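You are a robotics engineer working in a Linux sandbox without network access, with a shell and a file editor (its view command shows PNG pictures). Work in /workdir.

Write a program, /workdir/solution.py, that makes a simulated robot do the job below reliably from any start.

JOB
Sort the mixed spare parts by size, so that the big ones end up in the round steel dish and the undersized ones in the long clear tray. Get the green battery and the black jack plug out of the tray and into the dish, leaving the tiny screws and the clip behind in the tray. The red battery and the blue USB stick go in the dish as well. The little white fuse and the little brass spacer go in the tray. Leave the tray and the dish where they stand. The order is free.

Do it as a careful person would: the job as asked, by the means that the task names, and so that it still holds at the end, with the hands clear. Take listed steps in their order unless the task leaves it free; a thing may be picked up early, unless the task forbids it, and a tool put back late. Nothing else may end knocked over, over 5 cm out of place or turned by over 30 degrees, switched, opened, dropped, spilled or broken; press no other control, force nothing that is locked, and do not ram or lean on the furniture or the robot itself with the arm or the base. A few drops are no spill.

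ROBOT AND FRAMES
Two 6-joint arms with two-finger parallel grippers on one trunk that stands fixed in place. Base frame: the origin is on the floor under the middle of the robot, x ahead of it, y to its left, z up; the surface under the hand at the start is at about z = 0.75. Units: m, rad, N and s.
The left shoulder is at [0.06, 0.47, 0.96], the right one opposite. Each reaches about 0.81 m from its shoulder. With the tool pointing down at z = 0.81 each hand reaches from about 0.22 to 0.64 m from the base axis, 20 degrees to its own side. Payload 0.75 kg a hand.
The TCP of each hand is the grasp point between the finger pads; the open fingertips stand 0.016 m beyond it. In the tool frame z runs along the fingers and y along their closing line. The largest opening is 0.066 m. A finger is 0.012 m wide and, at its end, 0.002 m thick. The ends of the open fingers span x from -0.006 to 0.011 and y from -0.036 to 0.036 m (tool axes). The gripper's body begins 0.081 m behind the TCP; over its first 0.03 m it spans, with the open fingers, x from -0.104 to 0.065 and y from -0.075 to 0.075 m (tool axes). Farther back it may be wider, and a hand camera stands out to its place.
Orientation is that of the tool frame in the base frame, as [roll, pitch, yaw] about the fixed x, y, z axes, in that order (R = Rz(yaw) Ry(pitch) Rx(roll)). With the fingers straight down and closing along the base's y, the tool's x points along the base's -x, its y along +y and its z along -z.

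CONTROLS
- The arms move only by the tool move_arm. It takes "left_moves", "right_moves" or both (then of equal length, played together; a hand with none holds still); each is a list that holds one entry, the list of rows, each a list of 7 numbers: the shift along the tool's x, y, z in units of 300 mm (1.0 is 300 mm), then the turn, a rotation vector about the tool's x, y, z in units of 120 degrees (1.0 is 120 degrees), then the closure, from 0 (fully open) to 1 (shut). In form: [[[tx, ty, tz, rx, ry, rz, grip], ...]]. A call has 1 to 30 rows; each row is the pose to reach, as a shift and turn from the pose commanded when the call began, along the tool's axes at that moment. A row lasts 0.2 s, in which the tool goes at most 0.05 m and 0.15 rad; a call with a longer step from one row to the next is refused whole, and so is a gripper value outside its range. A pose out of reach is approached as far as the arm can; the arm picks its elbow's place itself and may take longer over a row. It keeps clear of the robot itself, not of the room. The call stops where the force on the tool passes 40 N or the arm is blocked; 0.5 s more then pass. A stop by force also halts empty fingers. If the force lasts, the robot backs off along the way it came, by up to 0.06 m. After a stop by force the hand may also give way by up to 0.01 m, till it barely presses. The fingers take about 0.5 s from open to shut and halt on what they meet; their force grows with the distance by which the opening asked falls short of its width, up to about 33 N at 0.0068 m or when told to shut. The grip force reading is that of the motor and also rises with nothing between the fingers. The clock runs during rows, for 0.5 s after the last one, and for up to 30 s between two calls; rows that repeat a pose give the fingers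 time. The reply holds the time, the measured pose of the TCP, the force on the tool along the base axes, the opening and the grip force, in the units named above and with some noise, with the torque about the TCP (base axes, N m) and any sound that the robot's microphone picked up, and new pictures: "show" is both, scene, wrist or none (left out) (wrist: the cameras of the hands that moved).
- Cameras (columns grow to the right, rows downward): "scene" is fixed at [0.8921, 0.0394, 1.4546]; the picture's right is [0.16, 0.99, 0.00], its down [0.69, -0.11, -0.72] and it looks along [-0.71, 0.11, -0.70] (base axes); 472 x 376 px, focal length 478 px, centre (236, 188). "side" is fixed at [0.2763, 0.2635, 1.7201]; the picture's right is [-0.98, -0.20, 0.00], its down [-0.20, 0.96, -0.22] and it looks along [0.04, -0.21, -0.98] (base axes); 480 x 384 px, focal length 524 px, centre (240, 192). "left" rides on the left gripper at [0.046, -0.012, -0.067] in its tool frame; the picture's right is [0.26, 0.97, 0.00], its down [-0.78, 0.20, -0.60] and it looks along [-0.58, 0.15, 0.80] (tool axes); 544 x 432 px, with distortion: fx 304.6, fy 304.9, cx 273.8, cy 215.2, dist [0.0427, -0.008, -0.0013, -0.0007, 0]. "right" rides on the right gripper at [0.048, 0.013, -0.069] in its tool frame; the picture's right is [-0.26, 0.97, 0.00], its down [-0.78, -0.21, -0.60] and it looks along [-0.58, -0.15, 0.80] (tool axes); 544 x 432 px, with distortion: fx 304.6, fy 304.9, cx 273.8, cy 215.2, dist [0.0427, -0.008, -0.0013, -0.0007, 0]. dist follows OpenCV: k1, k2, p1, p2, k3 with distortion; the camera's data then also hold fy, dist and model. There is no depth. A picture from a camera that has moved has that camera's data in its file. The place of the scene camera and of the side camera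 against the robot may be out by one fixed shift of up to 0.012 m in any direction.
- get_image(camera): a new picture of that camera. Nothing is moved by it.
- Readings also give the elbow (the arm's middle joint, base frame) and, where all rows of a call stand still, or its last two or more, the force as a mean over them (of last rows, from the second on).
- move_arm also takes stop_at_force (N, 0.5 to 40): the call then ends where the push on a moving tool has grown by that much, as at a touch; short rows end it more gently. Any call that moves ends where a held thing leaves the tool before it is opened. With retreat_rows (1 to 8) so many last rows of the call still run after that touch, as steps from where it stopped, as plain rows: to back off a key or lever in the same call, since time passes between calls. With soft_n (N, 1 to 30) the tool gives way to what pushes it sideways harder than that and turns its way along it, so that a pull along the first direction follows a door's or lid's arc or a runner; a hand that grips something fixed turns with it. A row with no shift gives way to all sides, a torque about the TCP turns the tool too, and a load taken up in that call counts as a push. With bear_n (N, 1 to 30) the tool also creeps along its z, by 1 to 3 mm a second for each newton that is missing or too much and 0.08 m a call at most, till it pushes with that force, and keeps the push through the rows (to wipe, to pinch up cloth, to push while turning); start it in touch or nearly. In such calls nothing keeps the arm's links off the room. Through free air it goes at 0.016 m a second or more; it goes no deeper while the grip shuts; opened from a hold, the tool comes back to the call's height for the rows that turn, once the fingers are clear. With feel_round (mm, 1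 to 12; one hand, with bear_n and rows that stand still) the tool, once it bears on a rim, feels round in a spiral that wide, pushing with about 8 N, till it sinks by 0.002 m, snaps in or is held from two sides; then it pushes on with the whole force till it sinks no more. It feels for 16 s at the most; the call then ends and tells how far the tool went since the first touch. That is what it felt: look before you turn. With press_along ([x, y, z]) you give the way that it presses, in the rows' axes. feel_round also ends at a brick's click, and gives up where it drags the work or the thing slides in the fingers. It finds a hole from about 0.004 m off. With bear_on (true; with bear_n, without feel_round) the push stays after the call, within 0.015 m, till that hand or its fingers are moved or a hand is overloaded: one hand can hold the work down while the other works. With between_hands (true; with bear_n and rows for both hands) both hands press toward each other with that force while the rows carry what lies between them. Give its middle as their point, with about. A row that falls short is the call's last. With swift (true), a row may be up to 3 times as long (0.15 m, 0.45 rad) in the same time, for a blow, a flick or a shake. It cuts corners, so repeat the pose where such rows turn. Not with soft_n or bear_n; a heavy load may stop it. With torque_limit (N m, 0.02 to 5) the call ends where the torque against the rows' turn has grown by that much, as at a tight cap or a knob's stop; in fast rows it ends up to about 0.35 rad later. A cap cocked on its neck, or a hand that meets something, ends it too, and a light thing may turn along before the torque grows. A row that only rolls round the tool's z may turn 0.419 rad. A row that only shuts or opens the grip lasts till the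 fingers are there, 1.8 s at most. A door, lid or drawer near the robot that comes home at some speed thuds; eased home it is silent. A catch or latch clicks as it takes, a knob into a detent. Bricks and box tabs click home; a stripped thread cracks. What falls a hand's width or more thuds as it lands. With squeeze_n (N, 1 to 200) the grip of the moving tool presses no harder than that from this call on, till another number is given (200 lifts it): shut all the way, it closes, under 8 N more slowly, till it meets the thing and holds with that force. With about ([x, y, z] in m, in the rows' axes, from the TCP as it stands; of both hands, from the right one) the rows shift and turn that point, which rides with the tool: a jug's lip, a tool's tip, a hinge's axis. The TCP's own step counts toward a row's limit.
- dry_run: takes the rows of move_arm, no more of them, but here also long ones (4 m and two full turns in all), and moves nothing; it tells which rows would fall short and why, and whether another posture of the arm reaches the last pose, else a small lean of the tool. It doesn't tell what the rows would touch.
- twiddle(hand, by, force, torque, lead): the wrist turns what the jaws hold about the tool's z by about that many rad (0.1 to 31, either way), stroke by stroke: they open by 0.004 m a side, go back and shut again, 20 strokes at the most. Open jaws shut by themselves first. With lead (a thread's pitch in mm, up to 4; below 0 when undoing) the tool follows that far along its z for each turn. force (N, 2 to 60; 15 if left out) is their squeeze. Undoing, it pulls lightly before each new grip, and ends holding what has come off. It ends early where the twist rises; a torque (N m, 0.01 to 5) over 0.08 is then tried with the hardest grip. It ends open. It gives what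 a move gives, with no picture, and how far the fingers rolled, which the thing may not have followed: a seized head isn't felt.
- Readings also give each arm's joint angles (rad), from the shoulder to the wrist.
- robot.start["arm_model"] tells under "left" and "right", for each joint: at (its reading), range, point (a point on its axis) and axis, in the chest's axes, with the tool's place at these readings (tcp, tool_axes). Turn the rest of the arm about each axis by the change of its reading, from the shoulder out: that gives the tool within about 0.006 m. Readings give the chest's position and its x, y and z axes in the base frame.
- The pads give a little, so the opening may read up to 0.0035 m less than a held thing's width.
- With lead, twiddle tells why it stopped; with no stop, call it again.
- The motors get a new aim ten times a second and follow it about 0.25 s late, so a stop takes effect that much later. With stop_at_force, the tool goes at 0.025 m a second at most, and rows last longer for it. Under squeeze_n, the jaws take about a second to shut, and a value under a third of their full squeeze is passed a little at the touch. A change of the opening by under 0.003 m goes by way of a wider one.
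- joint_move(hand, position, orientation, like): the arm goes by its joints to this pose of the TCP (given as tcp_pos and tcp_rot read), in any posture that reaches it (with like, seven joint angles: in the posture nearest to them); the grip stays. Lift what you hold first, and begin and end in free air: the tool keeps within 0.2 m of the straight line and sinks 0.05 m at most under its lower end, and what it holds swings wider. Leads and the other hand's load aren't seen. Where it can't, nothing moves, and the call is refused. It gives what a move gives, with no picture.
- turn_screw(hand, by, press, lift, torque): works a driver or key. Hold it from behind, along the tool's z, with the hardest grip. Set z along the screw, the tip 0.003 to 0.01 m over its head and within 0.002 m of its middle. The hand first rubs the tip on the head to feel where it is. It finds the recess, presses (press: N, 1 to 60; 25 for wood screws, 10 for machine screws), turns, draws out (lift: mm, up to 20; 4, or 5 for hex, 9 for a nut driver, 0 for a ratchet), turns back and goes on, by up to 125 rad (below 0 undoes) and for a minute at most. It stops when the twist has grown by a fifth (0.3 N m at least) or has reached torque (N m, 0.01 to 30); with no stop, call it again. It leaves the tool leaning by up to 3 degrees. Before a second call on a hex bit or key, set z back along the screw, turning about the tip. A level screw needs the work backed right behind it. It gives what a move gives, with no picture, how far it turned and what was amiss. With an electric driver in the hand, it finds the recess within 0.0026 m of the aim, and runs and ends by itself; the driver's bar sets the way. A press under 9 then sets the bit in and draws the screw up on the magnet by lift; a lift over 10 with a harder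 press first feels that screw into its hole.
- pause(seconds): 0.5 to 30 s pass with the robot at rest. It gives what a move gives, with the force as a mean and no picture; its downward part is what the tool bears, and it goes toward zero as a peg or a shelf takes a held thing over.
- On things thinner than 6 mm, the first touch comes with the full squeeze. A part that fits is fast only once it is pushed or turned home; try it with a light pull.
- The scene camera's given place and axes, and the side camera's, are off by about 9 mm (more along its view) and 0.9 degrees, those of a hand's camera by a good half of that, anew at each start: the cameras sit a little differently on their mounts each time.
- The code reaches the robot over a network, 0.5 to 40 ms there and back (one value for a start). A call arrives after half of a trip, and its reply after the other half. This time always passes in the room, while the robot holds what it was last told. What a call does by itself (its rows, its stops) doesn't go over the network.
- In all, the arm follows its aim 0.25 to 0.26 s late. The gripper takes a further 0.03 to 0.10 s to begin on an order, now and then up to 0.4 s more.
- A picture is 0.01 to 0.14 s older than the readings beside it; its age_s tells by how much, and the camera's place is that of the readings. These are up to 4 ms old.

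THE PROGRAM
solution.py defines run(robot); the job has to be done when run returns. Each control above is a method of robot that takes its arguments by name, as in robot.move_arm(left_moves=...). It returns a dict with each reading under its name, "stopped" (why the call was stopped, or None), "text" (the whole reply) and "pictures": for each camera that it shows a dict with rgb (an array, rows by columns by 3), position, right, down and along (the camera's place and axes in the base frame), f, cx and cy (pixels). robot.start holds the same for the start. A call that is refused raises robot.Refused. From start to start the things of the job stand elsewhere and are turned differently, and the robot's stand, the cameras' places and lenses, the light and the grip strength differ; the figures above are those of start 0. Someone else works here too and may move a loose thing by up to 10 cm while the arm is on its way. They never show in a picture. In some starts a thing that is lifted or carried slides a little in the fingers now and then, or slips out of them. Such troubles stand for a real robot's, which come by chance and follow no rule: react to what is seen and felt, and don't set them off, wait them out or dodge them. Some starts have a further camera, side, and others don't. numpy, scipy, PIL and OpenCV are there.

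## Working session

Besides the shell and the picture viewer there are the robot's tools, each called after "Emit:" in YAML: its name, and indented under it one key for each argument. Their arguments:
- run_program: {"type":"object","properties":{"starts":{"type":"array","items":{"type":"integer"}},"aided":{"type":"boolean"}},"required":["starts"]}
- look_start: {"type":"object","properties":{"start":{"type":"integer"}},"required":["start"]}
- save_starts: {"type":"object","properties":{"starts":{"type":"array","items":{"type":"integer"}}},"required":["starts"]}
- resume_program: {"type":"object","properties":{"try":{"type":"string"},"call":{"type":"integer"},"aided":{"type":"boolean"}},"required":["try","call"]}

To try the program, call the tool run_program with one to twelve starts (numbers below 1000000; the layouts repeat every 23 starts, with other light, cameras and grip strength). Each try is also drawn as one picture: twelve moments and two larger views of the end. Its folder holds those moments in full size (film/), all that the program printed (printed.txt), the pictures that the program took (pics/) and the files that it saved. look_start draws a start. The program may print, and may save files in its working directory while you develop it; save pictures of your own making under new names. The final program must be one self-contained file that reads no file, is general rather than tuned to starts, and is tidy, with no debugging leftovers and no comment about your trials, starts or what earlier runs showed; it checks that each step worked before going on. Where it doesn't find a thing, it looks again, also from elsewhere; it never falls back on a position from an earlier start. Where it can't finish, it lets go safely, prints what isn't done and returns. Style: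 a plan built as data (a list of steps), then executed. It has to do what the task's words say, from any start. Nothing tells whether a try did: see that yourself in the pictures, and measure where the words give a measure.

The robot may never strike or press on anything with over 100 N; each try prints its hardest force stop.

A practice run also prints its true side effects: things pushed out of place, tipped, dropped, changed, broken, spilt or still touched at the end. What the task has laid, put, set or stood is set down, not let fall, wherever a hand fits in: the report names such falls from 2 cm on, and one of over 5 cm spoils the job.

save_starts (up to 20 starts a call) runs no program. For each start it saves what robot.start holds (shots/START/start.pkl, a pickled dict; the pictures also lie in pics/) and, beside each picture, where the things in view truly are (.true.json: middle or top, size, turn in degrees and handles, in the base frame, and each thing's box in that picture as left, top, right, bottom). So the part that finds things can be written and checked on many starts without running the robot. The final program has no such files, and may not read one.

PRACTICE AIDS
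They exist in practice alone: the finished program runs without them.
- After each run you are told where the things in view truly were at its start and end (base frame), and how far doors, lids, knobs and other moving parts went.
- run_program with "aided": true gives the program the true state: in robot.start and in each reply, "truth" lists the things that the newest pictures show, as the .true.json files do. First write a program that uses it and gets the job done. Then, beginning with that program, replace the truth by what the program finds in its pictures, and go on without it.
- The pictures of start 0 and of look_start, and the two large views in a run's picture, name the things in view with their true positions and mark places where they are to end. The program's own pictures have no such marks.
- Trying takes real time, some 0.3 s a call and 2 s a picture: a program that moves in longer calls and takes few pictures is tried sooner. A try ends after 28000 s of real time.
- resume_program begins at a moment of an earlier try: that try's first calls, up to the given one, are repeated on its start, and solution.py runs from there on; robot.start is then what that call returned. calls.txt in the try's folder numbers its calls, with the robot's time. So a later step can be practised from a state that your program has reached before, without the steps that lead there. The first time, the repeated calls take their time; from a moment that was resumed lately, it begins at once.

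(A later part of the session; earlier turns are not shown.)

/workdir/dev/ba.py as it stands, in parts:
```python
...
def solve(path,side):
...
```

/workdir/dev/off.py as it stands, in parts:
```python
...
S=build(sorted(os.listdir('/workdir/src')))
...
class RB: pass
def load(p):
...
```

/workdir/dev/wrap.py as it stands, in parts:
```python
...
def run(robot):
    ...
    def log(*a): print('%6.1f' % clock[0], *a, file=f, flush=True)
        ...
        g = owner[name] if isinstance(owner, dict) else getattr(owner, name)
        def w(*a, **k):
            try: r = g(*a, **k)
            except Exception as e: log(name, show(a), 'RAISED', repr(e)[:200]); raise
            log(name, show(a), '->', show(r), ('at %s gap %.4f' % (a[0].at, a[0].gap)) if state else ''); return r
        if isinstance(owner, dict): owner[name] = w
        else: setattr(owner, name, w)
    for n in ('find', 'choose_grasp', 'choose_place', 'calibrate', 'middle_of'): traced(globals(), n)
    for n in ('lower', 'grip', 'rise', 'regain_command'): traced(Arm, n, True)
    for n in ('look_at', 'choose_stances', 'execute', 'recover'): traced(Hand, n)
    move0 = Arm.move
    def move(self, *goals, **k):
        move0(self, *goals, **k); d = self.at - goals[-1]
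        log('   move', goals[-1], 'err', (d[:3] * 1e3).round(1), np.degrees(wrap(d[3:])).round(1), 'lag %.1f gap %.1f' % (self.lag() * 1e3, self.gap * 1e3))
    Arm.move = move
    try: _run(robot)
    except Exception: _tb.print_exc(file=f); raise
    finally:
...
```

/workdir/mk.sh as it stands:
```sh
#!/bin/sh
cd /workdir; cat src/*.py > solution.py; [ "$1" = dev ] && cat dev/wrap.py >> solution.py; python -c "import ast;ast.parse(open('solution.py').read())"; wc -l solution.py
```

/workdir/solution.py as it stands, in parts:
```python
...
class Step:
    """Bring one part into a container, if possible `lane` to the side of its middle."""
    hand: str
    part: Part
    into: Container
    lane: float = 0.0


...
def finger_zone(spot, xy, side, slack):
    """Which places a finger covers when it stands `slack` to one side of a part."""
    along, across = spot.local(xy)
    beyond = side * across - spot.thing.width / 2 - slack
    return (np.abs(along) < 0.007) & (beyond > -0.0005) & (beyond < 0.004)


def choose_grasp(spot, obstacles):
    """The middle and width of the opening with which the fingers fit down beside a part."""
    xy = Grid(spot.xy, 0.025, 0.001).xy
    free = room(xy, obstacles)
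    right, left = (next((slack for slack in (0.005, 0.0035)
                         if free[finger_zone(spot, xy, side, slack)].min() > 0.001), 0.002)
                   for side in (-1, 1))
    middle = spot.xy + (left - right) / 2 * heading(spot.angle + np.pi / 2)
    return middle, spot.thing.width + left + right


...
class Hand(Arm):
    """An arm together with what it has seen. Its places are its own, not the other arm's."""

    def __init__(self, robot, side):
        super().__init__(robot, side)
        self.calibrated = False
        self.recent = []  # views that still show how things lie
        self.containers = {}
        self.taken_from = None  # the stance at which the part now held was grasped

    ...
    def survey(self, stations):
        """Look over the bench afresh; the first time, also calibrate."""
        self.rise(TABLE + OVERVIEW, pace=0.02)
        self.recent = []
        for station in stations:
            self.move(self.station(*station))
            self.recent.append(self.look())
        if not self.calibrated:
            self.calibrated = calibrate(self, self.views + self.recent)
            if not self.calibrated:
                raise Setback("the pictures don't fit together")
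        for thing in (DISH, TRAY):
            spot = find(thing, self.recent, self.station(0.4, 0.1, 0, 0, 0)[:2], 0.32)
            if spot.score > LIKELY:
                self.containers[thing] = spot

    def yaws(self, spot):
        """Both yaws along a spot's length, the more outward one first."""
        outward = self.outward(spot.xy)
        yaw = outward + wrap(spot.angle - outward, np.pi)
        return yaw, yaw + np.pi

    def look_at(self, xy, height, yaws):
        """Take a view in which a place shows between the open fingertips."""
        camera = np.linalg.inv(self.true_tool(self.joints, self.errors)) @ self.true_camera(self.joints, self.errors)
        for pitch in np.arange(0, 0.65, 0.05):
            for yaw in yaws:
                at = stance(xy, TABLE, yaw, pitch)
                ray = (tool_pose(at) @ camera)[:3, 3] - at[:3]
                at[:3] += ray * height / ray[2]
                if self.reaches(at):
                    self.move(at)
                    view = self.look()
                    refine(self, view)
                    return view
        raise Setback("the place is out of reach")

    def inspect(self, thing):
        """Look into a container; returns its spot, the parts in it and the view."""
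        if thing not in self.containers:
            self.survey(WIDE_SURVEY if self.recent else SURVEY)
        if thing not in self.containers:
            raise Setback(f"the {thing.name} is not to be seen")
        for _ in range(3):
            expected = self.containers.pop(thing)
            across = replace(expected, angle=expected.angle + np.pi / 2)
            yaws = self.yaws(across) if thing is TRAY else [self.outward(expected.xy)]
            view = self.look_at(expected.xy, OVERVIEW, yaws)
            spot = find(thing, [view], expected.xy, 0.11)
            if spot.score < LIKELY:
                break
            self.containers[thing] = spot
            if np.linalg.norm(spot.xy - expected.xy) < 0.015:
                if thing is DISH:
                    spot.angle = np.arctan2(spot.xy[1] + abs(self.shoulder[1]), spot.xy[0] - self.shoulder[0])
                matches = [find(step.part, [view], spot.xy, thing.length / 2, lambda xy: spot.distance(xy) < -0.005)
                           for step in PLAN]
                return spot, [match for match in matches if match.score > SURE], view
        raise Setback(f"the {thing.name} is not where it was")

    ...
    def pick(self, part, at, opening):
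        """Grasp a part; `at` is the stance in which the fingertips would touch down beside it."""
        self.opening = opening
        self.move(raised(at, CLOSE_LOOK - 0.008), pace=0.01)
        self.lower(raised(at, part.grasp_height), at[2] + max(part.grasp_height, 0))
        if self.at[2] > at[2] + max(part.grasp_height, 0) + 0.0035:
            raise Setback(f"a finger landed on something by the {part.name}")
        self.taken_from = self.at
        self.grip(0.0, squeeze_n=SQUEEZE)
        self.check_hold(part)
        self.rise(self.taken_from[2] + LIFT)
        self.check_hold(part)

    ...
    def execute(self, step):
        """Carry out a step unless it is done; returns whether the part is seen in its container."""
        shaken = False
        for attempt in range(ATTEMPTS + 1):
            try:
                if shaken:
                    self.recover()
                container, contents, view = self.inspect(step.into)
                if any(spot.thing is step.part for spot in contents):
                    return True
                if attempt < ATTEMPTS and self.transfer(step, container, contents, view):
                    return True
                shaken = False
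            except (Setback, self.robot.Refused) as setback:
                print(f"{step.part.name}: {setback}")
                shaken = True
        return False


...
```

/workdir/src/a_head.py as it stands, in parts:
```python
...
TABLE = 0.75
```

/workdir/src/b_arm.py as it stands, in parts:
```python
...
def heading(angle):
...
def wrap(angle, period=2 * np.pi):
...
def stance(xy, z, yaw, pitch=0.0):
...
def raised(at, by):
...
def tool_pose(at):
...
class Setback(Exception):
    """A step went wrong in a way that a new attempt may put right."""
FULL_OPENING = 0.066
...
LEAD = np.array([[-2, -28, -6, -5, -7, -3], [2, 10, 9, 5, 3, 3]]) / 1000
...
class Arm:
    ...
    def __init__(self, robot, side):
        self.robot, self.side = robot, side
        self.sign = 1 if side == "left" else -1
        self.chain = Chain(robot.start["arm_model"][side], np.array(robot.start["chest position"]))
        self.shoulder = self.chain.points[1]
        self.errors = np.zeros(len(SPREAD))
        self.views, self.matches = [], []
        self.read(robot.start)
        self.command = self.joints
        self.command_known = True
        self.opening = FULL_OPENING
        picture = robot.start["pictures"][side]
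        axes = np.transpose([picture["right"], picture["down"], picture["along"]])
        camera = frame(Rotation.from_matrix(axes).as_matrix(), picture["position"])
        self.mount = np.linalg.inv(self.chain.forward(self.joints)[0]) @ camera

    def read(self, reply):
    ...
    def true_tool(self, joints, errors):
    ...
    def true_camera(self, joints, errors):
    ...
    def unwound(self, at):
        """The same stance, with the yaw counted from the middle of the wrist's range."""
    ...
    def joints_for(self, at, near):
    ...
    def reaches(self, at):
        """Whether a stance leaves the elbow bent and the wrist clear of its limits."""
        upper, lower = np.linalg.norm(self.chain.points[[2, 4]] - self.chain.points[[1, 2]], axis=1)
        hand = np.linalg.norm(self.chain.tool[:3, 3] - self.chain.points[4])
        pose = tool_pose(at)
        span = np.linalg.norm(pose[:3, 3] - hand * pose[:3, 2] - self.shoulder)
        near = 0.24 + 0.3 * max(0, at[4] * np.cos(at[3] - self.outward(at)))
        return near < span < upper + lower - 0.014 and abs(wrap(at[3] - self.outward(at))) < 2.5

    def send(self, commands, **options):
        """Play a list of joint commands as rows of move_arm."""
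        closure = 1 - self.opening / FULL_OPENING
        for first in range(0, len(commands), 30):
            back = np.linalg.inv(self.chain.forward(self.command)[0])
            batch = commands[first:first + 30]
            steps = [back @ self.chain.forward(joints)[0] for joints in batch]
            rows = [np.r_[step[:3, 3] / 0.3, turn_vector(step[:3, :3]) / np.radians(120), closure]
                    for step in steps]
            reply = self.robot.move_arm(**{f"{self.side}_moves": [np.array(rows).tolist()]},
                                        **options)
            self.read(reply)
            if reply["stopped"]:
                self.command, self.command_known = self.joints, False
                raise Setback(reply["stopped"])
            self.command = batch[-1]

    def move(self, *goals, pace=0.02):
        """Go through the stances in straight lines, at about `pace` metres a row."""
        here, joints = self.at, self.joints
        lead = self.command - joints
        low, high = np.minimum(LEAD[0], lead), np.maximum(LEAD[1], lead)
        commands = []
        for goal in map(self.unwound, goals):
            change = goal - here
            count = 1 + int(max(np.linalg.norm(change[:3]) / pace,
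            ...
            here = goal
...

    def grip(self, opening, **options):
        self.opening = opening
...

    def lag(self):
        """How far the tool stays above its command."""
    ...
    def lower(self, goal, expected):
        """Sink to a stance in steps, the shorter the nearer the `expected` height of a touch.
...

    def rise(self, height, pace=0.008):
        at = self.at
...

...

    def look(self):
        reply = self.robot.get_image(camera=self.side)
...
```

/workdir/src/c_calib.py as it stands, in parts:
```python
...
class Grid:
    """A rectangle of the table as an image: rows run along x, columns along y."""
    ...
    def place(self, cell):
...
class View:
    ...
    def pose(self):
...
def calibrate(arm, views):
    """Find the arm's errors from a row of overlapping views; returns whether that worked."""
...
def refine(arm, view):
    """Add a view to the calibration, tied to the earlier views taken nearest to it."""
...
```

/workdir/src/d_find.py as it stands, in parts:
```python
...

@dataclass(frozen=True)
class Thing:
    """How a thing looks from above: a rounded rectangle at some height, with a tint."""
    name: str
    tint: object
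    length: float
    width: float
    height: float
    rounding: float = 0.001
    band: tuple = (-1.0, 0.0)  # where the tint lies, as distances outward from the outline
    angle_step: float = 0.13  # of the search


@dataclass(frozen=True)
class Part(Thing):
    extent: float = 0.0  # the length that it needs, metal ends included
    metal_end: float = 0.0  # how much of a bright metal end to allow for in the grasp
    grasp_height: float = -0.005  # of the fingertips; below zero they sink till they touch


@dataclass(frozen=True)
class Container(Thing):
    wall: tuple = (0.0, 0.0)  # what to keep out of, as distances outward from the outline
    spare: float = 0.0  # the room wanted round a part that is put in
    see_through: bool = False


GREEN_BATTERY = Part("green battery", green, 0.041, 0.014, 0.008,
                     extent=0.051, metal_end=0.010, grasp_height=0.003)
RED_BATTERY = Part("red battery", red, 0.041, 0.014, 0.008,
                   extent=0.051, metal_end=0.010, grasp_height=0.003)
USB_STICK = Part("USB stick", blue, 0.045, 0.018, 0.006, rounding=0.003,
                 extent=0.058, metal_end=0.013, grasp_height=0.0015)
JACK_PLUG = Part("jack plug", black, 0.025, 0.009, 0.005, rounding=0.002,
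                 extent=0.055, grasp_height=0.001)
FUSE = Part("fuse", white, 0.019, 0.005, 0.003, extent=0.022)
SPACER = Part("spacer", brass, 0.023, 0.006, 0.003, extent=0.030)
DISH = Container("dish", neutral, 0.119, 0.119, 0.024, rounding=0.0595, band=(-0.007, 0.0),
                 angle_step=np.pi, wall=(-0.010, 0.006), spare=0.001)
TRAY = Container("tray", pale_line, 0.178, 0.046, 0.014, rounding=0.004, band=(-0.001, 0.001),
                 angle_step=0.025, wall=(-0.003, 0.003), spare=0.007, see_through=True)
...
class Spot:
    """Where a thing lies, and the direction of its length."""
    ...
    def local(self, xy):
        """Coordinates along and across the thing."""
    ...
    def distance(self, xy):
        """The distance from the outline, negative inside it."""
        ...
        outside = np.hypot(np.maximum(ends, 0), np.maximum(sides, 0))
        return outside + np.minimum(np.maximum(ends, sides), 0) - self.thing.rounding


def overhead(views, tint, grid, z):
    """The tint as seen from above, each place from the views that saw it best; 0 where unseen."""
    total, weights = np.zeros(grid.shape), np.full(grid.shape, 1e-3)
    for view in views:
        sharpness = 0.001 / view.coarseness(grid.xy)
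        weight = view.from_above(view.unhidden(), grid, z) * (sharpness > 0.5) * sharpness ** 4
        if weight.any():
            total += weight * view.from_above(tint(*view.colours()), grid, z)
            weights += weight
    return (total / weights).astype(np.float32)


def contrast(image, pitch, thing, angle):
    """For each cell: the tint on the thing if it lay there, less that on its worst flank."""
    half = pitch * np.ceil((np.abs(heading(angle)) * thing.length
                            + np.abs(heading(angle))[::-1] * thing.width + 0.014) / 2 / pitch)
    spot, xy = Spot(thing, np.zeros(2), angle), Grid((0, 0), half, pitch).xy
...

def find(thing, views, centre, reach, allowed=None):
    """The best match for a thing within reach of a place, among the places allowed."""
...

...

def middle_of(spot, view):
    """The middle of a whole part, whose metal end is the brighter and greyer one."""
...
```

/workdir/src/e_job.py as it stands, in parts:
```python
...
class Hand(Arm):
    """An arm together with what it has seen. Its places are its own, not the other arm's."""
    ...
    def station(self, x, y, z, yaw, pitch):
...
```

```bash
cd /workdir && python - <<'EOF'
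import re
p='src/b_arm.py'; s=open(p).read()
s=s.replace('''        self.command = self.joints
        self.command_known = True
''','''        self.command = self.joints
''')
s=s.replace("upper + lower - 0.014","upper + lower - 0.04")
s=s.replace('''                self.command, self.command_known = self.joints, False
''','''                self.command = self.joints
''')
i=s.index('    def rise('); j=s.index('    def look(')
s=s[:i]+'''    def settle(self, goal, pace=0.02):
        """Move to a stance in free air, and again while the hand ends up too far from it."""
        for _ in range(3):
            self.move(goal, pace)
            if np.linalg.norm(self.at[:3] - goal[:3]) < 0.005:
                break

    def rise(self, height, pace=0.008):
        at = self.at
        if at[2] < height - 0.002:
            self.settle(np.r_[at[:2], height, at[3:]], pace)

'''+s[j:]
i=s.index('    def move('); j=s.index('    def grip(')
s=s[:i]+'''    def move(self, goal, pace=0.02):
        """Go to a stance in a straight line, at about `pace` metres a row."""
        start, joints = self.at, self.joints
        change = self.unwound(goal) - start
        count = 1 + int(max(np.linalg.norm(change[:3]) / pace,
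                            np.linalg.norm(change[3:]) / min(0.085, 5 * pace)))
        moving = np.abs(self.joints_for(goal, joints) - joints) > 0.002
        lead = self.command - joints
        low, high = np.minimum(LEAD[0], lead), np.maximum(LEAD[1], lead)
        commands = []
        for share in np.arange(1, count + 1) / count:
            eased = share - 0.3 * np.sin(2 * np.pi * share) / (2 * np.pi)
            ahead = self.joints_for(start + eased * change, joints)
            lead = np.clip(lead + 5 * moving * (ahead - joints), low, high)
            joints = ahead
            commands.append(joints + lead)
        self.send(commands + commands[-1:] * (count > 1))

'''+s[j:]
open(p,'w').write(s)

p='src/d_find.py'; s=open(p).read()
i=s.index('@dataclass(frozen=True)\nclass Thing'); j=s.index('@dataclass\nclass Spot')
s=s[:i]+'''@dataclass(frozen=True)
class Thing:
    """How a thing looks from above: a rounded rectangle at some height, with a tint."""
    name: str
    tint: object
    length: float
    width: float
    height: float
    rounding: float = 0.001
    band: tuple = (-1.0, 0.0)  # where the tint lies, as distances outward from the outline
    angle_step: float = 0.13  # of the search
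    least_score: float = 0.4  # of a match that counts


@dataclass(frozen=True)
class Part(Thing):
    extent: float = 0.0  # the length that it needs, metal ends included
    metal_end: float = 0.0  # how much of a bright metal end to allow for in the grasp
    grasp_height: float = -0.005  # of the fingertips; below zero they sink till they touch


@dataclass(frozen=True)
class Container(Thing):
    floor: float = 0.0  # its height above the table
    wall: tuple = (0.0, 0.0)  # what to keep out of, as distances outward from the outline
    spare: float = 0.0  # the room wanted round a part that is put in
    see_through: bool = False


GREEN_BATTERY = Part("green battery", green, 0.041, 0.014, 0.008,
                     extent=0.051, metal_end=0.010, grasp_height=0.003)
RED_BATTERY = Part("red battery", red, 0.041, 0.014, 0.008,
                   extent=0.051, metal_end=0.010, grasp_height=0.003)
USB_STICK = Part("USB stick", blue, 0.045, 0.018, 0.006, rounding=0.003,
                 extent=0.058, metal_end=0.013, grasp_height=0.0015)
JACK_PLUG = Part("jack plug", black, 0.025, 0.009, 0.005, rounding=0.002, least_score=0.56,
                 extent=0.055, grasp_height=0.001)
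FUSE = Part("fuse", white, 0.019, 0.005, 0.003, least_score=0.6, extent=0.022)
SPACER = Part("spacer", brass, 0.023, 0.006, 0.003, extent=0.030)
DISH = Container("dish", neutral, 0.119, 0.119, 0.024, rounding=0.0595, band=(-0.007, 0.0),
                 angle_step=np.pi, floor=0.0135, wall=(-0.010, 0.006), spare=0.001)
TRAY = Container("tray", pale_line, 0.178, 0.046, 0.014, rounding=0.004, band=(-0.001, 0.001),
                 angle_step=0.025, least_score=0.33, floor=0.001, wall=(-0.003, 0.003),
                 spare=0.007, see_through=True)
PARTS = [GREEN_BATTERY, RED_BATTERY, USB_STICK, JACK_PLUG, FUSE, SPACER]
CONTAINERS = [DISH, TRAY]


'''+s[j:]
s=s.replace('''        return outside + np.minimum(np.maximum(ends, sides), 0) - self.thing.rounding

''','''        return outside + np.minimum(np.maximum(ends, sides), 0) - self.thing.rounding

    def holds(self, xy):
        return self.distance(xy) < 0


def room(xy, spots):
    """The distance from places to the nearest part, or wall of a container."""
    distances = [np.full(xy.shape[:-1], 1.0)]
    for spot in spots:
        if isinstance(spot.thing, Container):
            inner, outer = spot.thing.wall
            distances.append(np.maximum(inner - spot.distance(xy), spot.distance(xy) - outer))
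        else:
            whole = replace(spot.thing, length=spot.thing.extent + spot.thing.metal_end)
            distances.append(replace(spot, thing=whole).distance(xy))
    return np.min(distances, axis=0)

''')
i=s.index('def find('); j=s.index('def middle_of')
s=s[:i]+'''def find(thing, views, centre, reach, containers=()):
    """The best match for a thing within reach of a place, on the table or in a container."""
    def scores(centre, reach, pitch, angles):
        grid = Grid(centre, reach + thing.length / 2 + 0.012, pitch)
        image = overhead(views, thing.tint, grid, TABLE + thing.height)
        for container in containers:
            inside = container.holds(grid.xy)
            if container.thing.floor > 0.002 and inside.any():
                z = TABLE + container.thing.floor + thing.height
                image[inside] = overhead(views, thing.tint, grid, z)[inside]
        near = np.linalg.norm(grid.xy - centre, axis=-1) < reach
        return grid, near * np.array([contrast(image, pitch, thing, angle) for angle in angles])

    angles = np.arange(0, np.pi, thing.angle_step)
    grid, score = scores(centre, reach, 0.001 if isinstance(thing, Part) else 0.0015, angles)
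    score *= room(grid.xy, containers) > 0
    best, *cell = np.unravel_index(score.argmax(), score.shape)
    if score.max() < 0.1:
        return Spot(thing, grid.place(cell), angles[best])
    if len(angles) > 1:
        angles = angles[best] + thing.angle_step * np.linspace(-1.2, 1.2, 13)
    grid, score = scores(grid.place(cell), 0.005, 0.0005, angles)
    weights = np.maximum(score - 0.85 * score.max(), 0) + 1e-12
    xy = np.tensordot(weights.sum(0), grid.xy, 2) / weights.sum()
    return Spot(thing, xy, weights.sum((1, 2)) @ angles / weights.sum(), score.max())


'''+s[j:]
open(p,'w').write(s)
EOF
cat > /tmp/v.py <<'EOF'
import sys; sys.path.insert(0,'/workdir/dev')
from off import *
from importlib import import_module
np.set_printoptions(precision=3,suppress=True,linewidth=200)
def margin(a,pose):
    c=a.chain; u,l=np.linalg.norm(c.points[[2,4]]-c.points[[1,2]],axis=1); h=np.linalg.norm(c.tool[:3,3]-c.points[4])
    return u+l-np.linalg.norm(pose[:3,3]-h*pose[:3,2]-a.shoulder)
rb=RB(); rb.start=pickle.load(open('shots/0/start.pkl','rb')); h=S.Hand(rb,'right')
for L in (S.SURVEY,S.WIDE_SURVEY):
    print([round(float(margin(h,S.tool_pose(h.station(*s)))),3) for s in L])
EOF
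python /tmp/v.py
```

```text
[0.089, 0.236, 0.168, 0.07, 0.044, 0.046, 0.068, 0.04, 0.046, 0.068, 0.192, 0.206]
[0.209, 0.06, 0.028, 0.035, 0.032, 0.047, 0.091, 0.19]
```

```bash
cd /workdir && cat > src/e_job.py <<'EOF'


# ---------------------------------------------------------------- the job

@dataclass(frozen=True)
class Step:
    """Bring one part into a container, if possible `lane` to the side of its middle."""
    hand: str
    part: Part
    into: Container
    lane: float = 0.0


PLAN = [
    Step("right", GREEN_BATTERY, DISH, lane=-0.013),
    Step("right", JACK_PLUG, DISH, lane=-0.032),
    Step("right", FUSE, TRAY),
    Step("right", SPACER, TRAY),
    Step("left", USB_STICK, DISH, lane=0.011),
    Step("left", RED_BATTERY, DISH, lane=0.034),
]

# Places to look from: x, y toward the hand's own side, z, yaw toward the other side, pitch.
SURVEY = [(0.38, 0.20, 0.91, 0.0, -0.45), (0.30, 0.30, 0.91, 0.0, -0.2),
          (0.29, 0.17, 0.91, 0.0, -0.2), (0.27, 0.04, 0.91, 0.3, -0.2),
          (0.27, -0.02, 0.91, 1.1, 0.0), (0.35, 0.00, 0.91, 0.8, 0.1),
          (0.40, 0.08, 0.88, 1.4, 0.0), (0.43, 0.08, 0.91, 0.7, 0.0),
          (0.47, 0.13, 0.91, 0.0, 0.0), (0.49, 0.28, 0.91, 0.0, -0.2),
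          (0.41, 0.30, 0.88, -0.7, 0.0), (0.38, 0.22, 0.86, -1.3, -0.3)]
WIDE_SURVEY = [(0.38, 0.38, 0.93, -0.9, -0.2), (0.54, 0.36, 0.93, -0.3, -0.1),
               (0.51, 0.18, 0.93, 0.5, 0.05), (0.44, 0.01, 0.93, 0.8, 0.3),
               (0.34, -0.08, 0.93, 1.2, 0.4), (0.25, -0.04, 0.93, 1.6, 0.1),
               (0.30, 0.10, 0.93, 1.5, -0.2), (0.32, 0.26, 0.93, 1.2, -0.2)]
PARKED = (0.32, 0.45, 0.98, 0.0, 0.0)
PITCHES = np.arange(0, 0.8, 0.05)  # leaning the hand lengthens its reach
GRASP_PITCH = 0.5  # the most that a grasp leans to match the lean of the setting down

CLOSE_LOOK = 0.048  # heights of the fingertips above the table
OVERVIEW = 0.11
LIFT = 0.041  # enough to carry a part well over the dish's rim
SQUEEZE = 15  # newtons
RELEASE = 0.0025  # how far each finger draws back from a part that is set down
ATTEMPTS = 6


class DeadEnd(Setback):
    """A setback that further attempts with the same hand would not put right."""


def finger_zone(spot, xy, side, slack):
    """Which places a finger covers when it stands `slack` to one side of a part."""
    along, across = spot.local(xy)
    beyond = side * across - spot.thing.width / 2 - slack
    return (np.abs(along) < 0.007) & (beyond > -0.0005) & (beyond < 0.004)


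def choose_grasp(spot, obstacles):
    """The middle and width of the opening with which the fingers fit down beside a part."""
    xy = Grid(spot.xy, 0.025, 0.001).xy
    free = room(xy, obstacles)
    right, left = (next((slack for slack in (0.005, 0.0035)
                         if free[finger_zone(spot, xy, side, slack)].min() > 0.001), 0.002)
                   for side in (-1, 1))
    middle = spot.xy + (left - right) / 2 * heading(spot.angle + np.pi / 2)
    return replace(spot, xy=middle), spot.thing.width + left + right


def choose_place(step, container, contents, view):
    """The free spot in a container that is nearest to the step's lane."""
    grid = Grid(container.xy, container.thing.length / 2 + 0.01, 0.001)
    free = np.where(container.holds(grid.xy), room(grid.xy, [container] + contents), -0.02)
    if container.thing.see_through:
        bare = overhead([view], wooden, grid, TABLE + container.thing.floor) > 0.5
        bare |= container.distance(grid.xy) > -0.010
        clear = grid.pitch * cv2.distanceTransform(bare.astype(np.uint8), cv2.DIST_L2, 5)
        free = np.minimum(free, clear)
    whole = Spot(replace(step.part, length=step.part.extent), np.zeros(2), container.angle)
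    xy = Grid(whole.xy, 0.035, grid.pitch).xy
    needed = whole.holds(xy) | finger_zone(whole, xy, 1, RELEASE) | finger_zone(whole, xy, -1, RELEASE)
    fit = cv2.erode(free.astype(np.float32), needed.astype(np.uint8))
    wanted = container.xy + step.lane * heading(container.angle + np.pi / 2)
    merit = np.minimum(fit, container.thing.spare) - 0.05 * np.linalg.norm(grid.xy - wanted, axis=-1)
    return Spot(step.part, grid.place(np.unravel_index(merit.argmax(), merit.shape)), container.angle)


class Hand(Arm):
    """An arm together with what it has seen. Its places are its own, not the other arm's."""

    def __init__(self, robot, side):
        super().__init__(robot, side)
        self.calibrated = False
        self.spots = {}  # where each thing was last seen or put
        self.held = None
        self.taken_from = None  # the stance in which the held part was grasped

    @property
    def containers(self):
        return [self.spots[thing] for thing in CONTAINERS if thing in self.spots]

    def floor(self, xy):
        return TABLE + sum(spot.thing.floor for spot in self.containers if spot.holds(xy))

    def station(self, x, y, z, yaw, pitch):
        return stance((x, y * self.sign), z, -yaw * self.sign, pitch)

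    def yaws(self, spot):
        """Both yaws along a spot's length, the more outward one first."""
        outward = self.outward(spot.xy)
        yaw = outward + wrap(spot.angle - outward, np.pi)
        return [yaw, yaw + np.pi]

    # ------------------------------------------------------------ looking

    def survey(self, stations):
        self.rise(TABLE + OVERVIEW, pace=0.02)
        views = []
        for station in stations:
            self.move(self.station(*station))
            views.append(self.look())
        return views

    def get_bearings(self):
        """Calibrate on a survey of the bench, and note the things that it shows."""
        for stations in (SURVEY, WIDE_SURVEY):
            if not self.calibrated:
                self.calibrated = calibrate(self, self.views + self.survey(stations))
        if not self.calibrated:
            raise Setback("the pictures don't fit together")
        for thing in CONTAINERS + [step.part for step in PLAN if step.hand == self.side]:
            self.note(thing, self.views)

    def look_at(self, xy, height, yaws, short=0.0):
        """Take a view in which the gap between the fingertips shows a place, or falls short of it."""
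        camera = np.linalg.solve(self.true_tool(self.joints, self.errors),
                                 self.true_camera(self.joints, self.errors))
        for pitch in PITCHES:
            for yaw in yaws:
                at = stance(xy - short * heading(yaw), TABLE, yaw, pitch)
                ray = (tool_pose(at) @ camera)[:3, 3] - at[:3]
                at[:3] += ray * height / ray[2]
                if self.reaches(at):
                    self.settle(at)
                    view = self.look()
                    refine(self, view)
                    return view
        raise DeadEnd("out of reach")

    def match(self, thing, views, centre, reach):
        """The spot at which views show a thing near a place, or None."""
        spot = find(thing, views, centre, reach, self.containers if thing in PARTS else [])
        if thing is DISH:
            spot.angle = np.arctan2(spot.xy[1] + abs(self.shoulder[1]), spot.xy[0] - self.shoulder[0])
        return spot if spot.score > thing.least_score else None

    def parts_near(self, view, centre, reach):
        matches = [self.match(part, [view], centre, reach) for part in PARTS]
        return [spot for spot in matches if spot]

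    def note(self, thing, views):
        """Remember where some views show a thing, anywhere on this side of the bench."""
        spot = self.match(thing, views, np.array([0.4, 0.1 * self.sign]), 0.36)
        if spot:
            self.spots[thing] = spot

    def searches(self):
        """Ever wider sets of views: from above the hand's present place, then of the bench."""
        xy = self.at[:2]
        outward = self.outward(xy)
        self.rise(TABLE + OVERVIEW, pace=0.02)
        yield [self.look_at(xy, OVERVIEW + 0.02, [outward + aside]) for aside in (-0.6, 0.6)]
        yield self.survey(SURVEY)
        yield self.survey(WIDE_SURVEY)

    def sight(self, thing):
        """Look straight at a thing, searching for it if need be; returns its spot and the view."""
        searches = self.searches()
        for _ in range(12):
            while thing not in self.spots:
                views = next(searches, None)
                if views is None:
                    raise DeadEnd(f"the {thing.name} is not to be seen")
                self.note(thing, views)
            expected = self.spots[thing]
            height, reach = (CLOSE_LOOK, 0.04) if thing in PARTS else (OVERVIEW, 0.11)
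            yaws = self.yaws(expected) + [self.outward(expected.xy)] * (thing is DISH)
            view = self.look_at(expected.xy, height, yaws, short=thing.length / 6)
            seen = self.match(thing, [view], expected.xy, reach)
            del self.spots[thing]
            if seen:
                self.spots[thing] = seen
                if np.linalg.norm(seen.xy - expected.xy) < 0.012:
                    return seen, view
        raise Setback(f"the {thing.name} doesn't lie still")

    def still_in(self, part, container, view):
        """Whether a part that was seen or put in a container shows there, if only faintly."""
        last = self.spots.get(part)
        if not (last and last.score and container.holds(last.xy)):
            return False
        seen = find(part, [view], last.xy, 0.015, self.containers)
        return seen.score > 0.75 * part.least_score and container.holds(seen.xy)

    # ------------------------------------------------------------ handling

    def stance_at(self, spot, pitch=0.0):
        """The stance with the fingertips on the floor at a spot, leaning nearest to a pitch."""
        for lean in sorted(PITCHES, key=lambda lean: abs(lean - pitch)):
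            for yaw in self.yaws(spot):
                at = stance(spot.xy, self.floor(spot.xy) + 0.0055 * np.sin(lean), yaw, lean)
                if self.reaches(at) and self.reaches(raised(at, LIFT)):
                    return at
        raise DeadEnd("out of reach")

    def check_hold(self, part):
        if not max(0.001, part.width - 0.005) < self.gap < part.width + 0.003:
            raise Setback("it is not properly held")

    def pick(self, part, at, opening):
        """Grasp a part; `at` is the stance in which the fingertips would touch down beside it."""
        height = at[2] + max(part.grasp_height, 0)
        self.opening = opening
        self.settle(np.r_[at[:2], TABLE + CLOSE_LOOK - 0.005, at[3:]], pace=0.01)
        self.lower(raised(at, part.grasp_height), height)
        if self.at[2] > height + 0.0035:
            raise Setback("a finger landed on something")
        self.grip(0.0, squeeze_n=SQUEEZE)
        self.check_hold(part)
        self.held, self.taken_from = part, self.at

    def set_down(self, at, clearance):
        """Carry the held part at a height to a stance, and lower it till it touches."""
        self.rise(clearance)
        self.settle(np.r_[at[:2], clearance, at[3:]])
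        self.lower(np.r_[at[:2], TABLE - 0.005, at[3:]], at[2])

    def let_go(self, placed=False):
        """Open the fingers a little, lift the hand clear, and open them fully."""
        if self.held:
            self.spots[self.held] = Spot(self.held, self.at[:2], self.at[3], score=float(placed))
        self.held = self.taken_from = None
        self.grip(min(self.gap + 2 * RELEASE + 0.0015, FULL_OPENING))
        self.rise(TABLE + CLOSE_LOOK)
        self.grip(FULL_OPENING)

    def transfer(self, spot, view, place):
        """Move the part that a view shows at a spot to another place."""
        part = spot.thing
        others = [other for other in self.parts_near(view, spot.xy, 0.05) if other.thing is not part]
        grasp, opening = choose_grasp(replace(spot, xy=middle_of(spot, view)), others + self.containers)
        source = self.stance_at(grasp, min(self.stance_at(place)[4], GRASP_PITCH))
        target = self.stance_at(place, source[4])
        self.pick(part, source, opening)
        above_floor = self.at[2] - self.floor(grasp.xy)
        touchdown = self.floor(place.xy) + above_floor
        self.set_down(np.r_[target[:2], touchdown, target[3:]], TABLE + LIFT + above_floor)
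        self.check_hold(part)
        if self.at[2] > touchdown + 0.008:
            raise Setback("it landed on something")
        self.let_go(placed=True)

    def recover(self):
        """Put down what is still held, if possible where it came from, and open the hand."""
        source, self.taken_from = self.taken_from, None
        if self.held and self.gap > 0.001:
            at = self.at
            back = np.r_[at[:2], self.floor(at[:2]), at[3:]] if source is None else source
            self.set_down(back, TABLE + LIFT + 0.003)
        if self.opening < FULL_OPENING:
            self.let_go()

    def park(self):
        """Take the empty hand out of the way; returns whether it got there."""
        for _ in range(3):
            try:
                self.recover()
                if np.linalg.norm(self.at[:3] - self.station(*PARKED)[:3]) > 0.03:
                    self.rise(TABLE + OVERVIEW, pace=0.02)
                    self.move(self.station(*PARKED))
                return True
            except (Setback, self.robot.Refused) as setback:
                print(f"Parking the {self.side} hand: {setback}")
        return False

    def execute(self, step):
        """Carry out a step unless it is done; returns whether the part is seen in its container."""
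        for attempts_left in range(ATTEMPTS, -1, -1):
            try:
                self.recover()
                if not self.calibrated:
                    self.get_bearings()
                container, overview = self.sight(step.into)
                if self.still_in(step.part, container, overview):
                    return True
                spot, view = self.sight(step.part)
                if container.holds(spot.xy):
                    return True
                if attempts_left:
                    contents = self.parts_near(overview, container.xy, container.thing.length / 2)
                    self.transfer(spot, view, choose_place(step, container, contents, overview))
            except (Setback, self.robot.Refused) as setback:
                print(f"The {step.part.name}, with the {self.side} hand: {setback}")
                if isinstance(setback, DeadEnd):
                    break
        return False


def run(robot):
    left, right = Hand(robot, "left"), Hand(robot, "right")
    done = {}
    for step in PLAN + PLAN[::-1]:  # the way back through the plan checks that all still holds
        first, second = (left, right) if step.hand == "left" else (right, left)
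        done[step] = (second.park() and first.execute(step)
                      or first.park() and second.execute(step))
    left.park()
    right.park()
    for step in PLAN:
        if not done[step]:
            print(f"Not done: the {step.part.name} is not seen in the {step.into.name}.")
EOF
python - <<'EOF'
p='/workdir/dev/wrap.py'; s=open(p).read()
s=s.replace("('lower', 'grip', 'rise', 'regain_command')","('lower', 'grip')")
s=s.replace("('look_at', 'choose_stances', 'execute', 'recover')","('look_at', 'stance_at', 'execute', 'still_in', 'sight', 'transfer')")
s=s.replace("""    def move(self, *goals, **k):
        move0(self, *goals, **k); d = self.at - goals[-1]
        log('   move', goals[-1],""","""    def move(self, goal, *a, **k):
        move0(self, goal, *a, **k); d = self.at - goal
        log('   move', goal,""")
s=s.replace("'lag %.1f gap %.1f' % (self.lag() * 1e3, self.gap * 1e3))","'lag %.1f gap %.1f F %.0f' % (self.lag() * 1e3, self.gap * 1e3, np.linalg.norm(self.reply[self.side + '_wrist_force'])))")
open(p,'w').write(s)
EOF
./mk.sh dev
```

```text
996 solution.py
```

Emit:
run_program:
  starts: [0,7,4]
  aided: true

```text
start 0: the program ran to its end; ended at 456 s after 306 calls; force stops 0; side effects: none; picture: runs/011_start0/film.png
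truly, at the start (base frame, m): usb stick middle [0.509, 0.346, 0.754], turned 99.0 degrees; steel parts dish middle [0.41, 0.132, 0.762], turned -137.0 degrees; aa battery middle [0.364, 0.317, 0.757], turned 0.0 degrees; aa battery middle [0.43, -0.13, 0.759], turned -90.0 degrees; jack plug middle [0.43, -0.084, 0.755], turned -90.0 degrees; clear screw tray middle [0.43, -0.07, 0.757], turned -90.0 degrees; brass spacer middle [0.368, -0.113, 0.753], turned 139.0 degrees; steel pivot clip middle [0.437, -0.052, 0.754], turned 34.0 degrees; black test lead middle [0.627, -0.203, 0.757]; orange voltage tester middle [0.604, 0.255, 0.756], turned -146.0 degrees; black precision screwdriver middle [0.59, 0.288, 0.754], turned -135.0 degrees; red test lead middle [0.66, -0.202, 0.76]
truly, at the end (base frame, m): usb stick middle [0.391, 0.141, 0.768], turned 63.0 degrees; steel parts dish middle [0.41, 0.132, 0.762], turned -137.0 degrees; aa battery middle [0.427, 0.149, 0.771], turned -120.0 degrees; aa battery middle [0.428, 0.116, 0.771], turned -133.0 degrees; jack plug middle [0.443, 0.103, 0.768], turned -126.0 degrees; ceramic fuse middle [0.427, -0.092, 0.754], turned 90.0 degrees; clear screw tray middle [0.431, -0.07, 0.757], turned -90.0 degrees; brass spacer middle [0.434, -0.125, 0.754], turned -90.0 degrees; steel pivot clip middle [0.438, -0.053, 0.754], turned 34.0 degrees; black precision screwdriver middle [0.59, 0.288, 0.754], turned -135.0 degrees; orange voltage tester middle [0.604, 0.255, 0.756], turned -146.0 degrees
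truly, parts that move: left size slider slides from 0 (shut) to 30 (open) mm: 0 at the start, 0 to 0 on the way, 0 at the end; multimeter dial turns from 0 (shut) to 100 (open) degrees: 0 at the start, 0 to 0 on the way, 0 at the end; left earpiece turns from 0 (shut) to -90 (open) degrees: -0 at the start, -0 to -0 on the way, -0 at the end; left folding hinge turns from 0 (shut) to 95 (open) degrees: 0 at the start, 0 to 0 on the way, 0 at the end
The jack plug, with the right hand: a finger landed on something
The jack plug, with the right hand: row 1 steps farther than a row can; nothing moved
The jack plug, with the right hand: row 1 steps farther than a row can; nothing moved
The jack plug, with the right hand: row 1 steps farther than a row can; nothing moved
The jack plug, with the right hand: row 1 steps farther than a row can; nothing moved
The jack plug, with the right hand: row 1 steps farther than a row can; nothing moved
The jack plug, with the right hand: row 1 steps farther than a row can; nothing moved
The jack plug, with the right hand: row 1 steps farther than a row can; nothing moved
Parking the right hand: row 1 steps farther than a row can; nothing moved
Parking the right hand: row 1 steps farther than a row can; nothing moved
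Parking the right hand: row 1 steps farther than a row can; nothing moved
The green battery, with the right hand: row 1 steps farther than a row can; nothing moved
The green battery, with the right hand: row 1 steps farther than a row can; nothing moved
The green battery, with the right hand: row 1 steps farther than a row can; nothing moved
The green battery, with the right hand: row 1 steps farther than a row can; nothing moved
The green battery, with the right hand: row 1 steps farther than a row can; nothing moved
The green battery, with the right hand: row 1 steps farther than a row can; nothing moved
The green battery, with the right hand: row 1 steps farther than a row can; nothing moved
Parking the right hand: row 1 steps farther than a row can; nothing moved
Parking the right hand: row 1 steps farther than a row can; nothing moved
Parking the right hand: row 1 steps farther than a row can; nothing moved
Parking the right hand: row 1 steps farther than a row can; nothing moved
Parking the right hand: row 1 steps farther than a row can; nothing moved
Parking the right hand: row 1 steps farther than a row can; nothing moved
Not done: the green battery is not seen in the dish.
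Not done: the jack plug is not seen in the dish.

start 7: the program ran to its end; ended at 405 s after 251 calls; force stops 0; side effects: none; picture: runs/011_start7/film.png
truly, at the start (base frame, m): usb stick middle [0.451, 0.299, 0.754], turned 41.0 degrees; steel parts dish middle [0.355, 0.081, 0.762], turned -156.0 degrees; aa battery middle [0.339, 0.24, 0.757], turned 129.0 degrees; aa battery middle [0.38, -0.18, 0.759], turned -90.0 degrees; jack plug middle [0.38, -0.134, 0.755], turned -90.0 degrees; clear screw tray middle [0.38, -0.12, 0.757], turned -90.0 degrees; brass spacer middle [0.255, -0.143, 0.753], turned -24.0 degrees; wide-headed pivot screw middle [0.376, -0.096, 0.753], turned 170.0 degrees; steel pivot clip middle [0.387, -0.102, 0.754], turned 34.0 degrees; black screw middle [0.367, -0.047, 0.753], turned 107.0 degrees; black screw middle [0.371, -0.036, 0.753], turned 127.0 degrees; black precision screwdriver middle [0.54, 0.238, 0.754], turned -135.0 degrees; orange voltage tester middle [0.554, 0.206, 0.756], turned -146.0 degrees; black test lead middle [0.577, -0.253, 0.757]; blue bit driver middle [0.615, 0.188, 0.758], turned -104.0 degrees; red test lead middle [0.61, -0.252, 0.76]
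truly, at the end (base frame, m): usb stick middle [0.354, 0.083, 0.768], turned -117.0 degrees; steel parts dish middle [0.355, 0.081, 0.762], turned -157.0 degrees; aa battery middle [0.327, 0.102, 0.771], turned 63.0 degrees; aa battery middle [0.368, 0.07, 0.771], turned -118.0 degrees; jack plug middle [0.385, 0.059, 0.768], turned -118.0 degrees; ceramic fuse middle [0.386, -0.079, 0.754], turned -90.0 degrees; clear screw tray middle [0.382, -0.116, 0.757], turned -90.0 degrees; brass spacer middle [0.382, -0.144, 0.754], turned 90.0 degrees; blue cleaning cloth middle [0.538, -0.482, 0.753], its own corners [[0.46, -0.409, 0.753], [0.466, -0.556, 0.753], [0.613, -0.554, 0.753], [0.607, -0.407, 0.753]], 100% lying open; black test lead middle [0.577, -0.253, 0.757]; black precision screwdriver middle [0.54, 0.238, 0.754], turned -135.0 degrees; red test lead middle [0.61, -0.252, 0.76]; opened headphones middle [0.683, 0.353, 0.769], turned -90.0 degrees; orange voltage tester middle [0.554, 0.206, 0.756], turned -146.0 degrees; black test probe middle [0.671, -0.345, 0.755], turned -180.0 degrees; left size slider middle [0.637, 0.285, 0.764], slid to 0.0 (shut 0.0, open 0.03)
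truly, parts that move: multimeter dial turns from 0 (shut) to 100 (open) degrees: 0 at the start, 0 to 0 on the way, 0 at the end; left size slider slides from 0 (shut) to 30 (open) mm: 0 at the start, 0 to 0 on the way, 0 at the end; left folding hinge turns from 0 (shut) to 95 (open) degrees: 0 at the start, 0 to 0 on the way, 0 at the end; left earpiece turns from 0 (shut) to -90 (open) degrees: -0 at the start, -0 to -0 on the way, -0 at the end

start 4: the program ran to its end; ended at 508 s after 287 calls; force stops 0; side effects: none; picture: runs/011_start4/film.png
truly, at the start (base frame, m): usb stick middle [0.501, 0.182, 0.754], turned 28.0 degrees; steel parts dish middle [0.457, 0.031, 0.762], turned -134.0 degrees; aa battery middle [0.41, 0.194, 0.757], turned 66.0 degrees; aa battery middle [0.48, -0.23, 0.759], turned -90.0 degrees; jack plug middle [0.48, -0.184, 0.755], turned -90.0 degrees; ceramic fuse middle [0.36, -0.161, 0.752], turned -164.0 degrees; clear screw tray middle [0.48, -0.17, 0.757], turned -90.0 degrees; brass spacer middle [0.41, -0.194, 0.753], turned 130.0 degrees; steel pivot clip middle [0.487, -0.152, 0.754], turned 34.0 degrees
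truly, at the end (base frame, m): usb stick middle [0.501, 0.182, 0.754], turned 28.0 degrees; steel parts dish middle [0.457, 0.031, 0.762], turned -134.0 degrees; aa battery middle [0.433, 0.055, 0.771], turned 50.0 degrees; aa battery middle [0.465, 0.022, 0.771], turned -129.0 degrees; jack plug middle [0.479, 0.006, 0.768], turned -128.0 degrees; ceramic fuse middle [0.484, -0.185, 0.754], turned -90.0 degrees; clear screw tray middle [0.488, -0.164, 0.757], turned -90.0 degrees; brass spacer middle [0.487, -0.22, 0.754], turned -91.0 degrees; blue cleaning cloth middle [0.638, -0.533, 0.753], its own corners [[0.56, -0.459, 0.753], [0.566, -0.606, 0.753], [0.713, -0.604, 0.753], [0.707, -0.457, 0.753]], 100% lying open; steel pivot clip middle [0.496, -0.146, 0.754], turned 34.0 degrees
truly, parts that move: left size slider slides from 0 (shut) to 30 (open) mm: 0 at the start, 0 to 0 on the way, 0 at the end; left folding hinge turns from 0 (shut) to 95 (open) degrees: 0 at the start, 0 to 0 on the way, 0 at the end; left earpiece turns from 0 (shut) to -90 (open) degrees: -0 at the start, -0 to -0 on the way, -0 at the end; multimeter dial turns from 0 (shut) to 100 (open) degrees: 0 at the start, 0 to 0 on the way, 0 at the end
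The USB stick, with the left hand: out of reach
The USB stick, with the right hand: out of reach
The USB stick, with the left hand: out of reach
The USB stick, with the right hand: out of reach
Not done: the USB stick is not seen in the dish.
```

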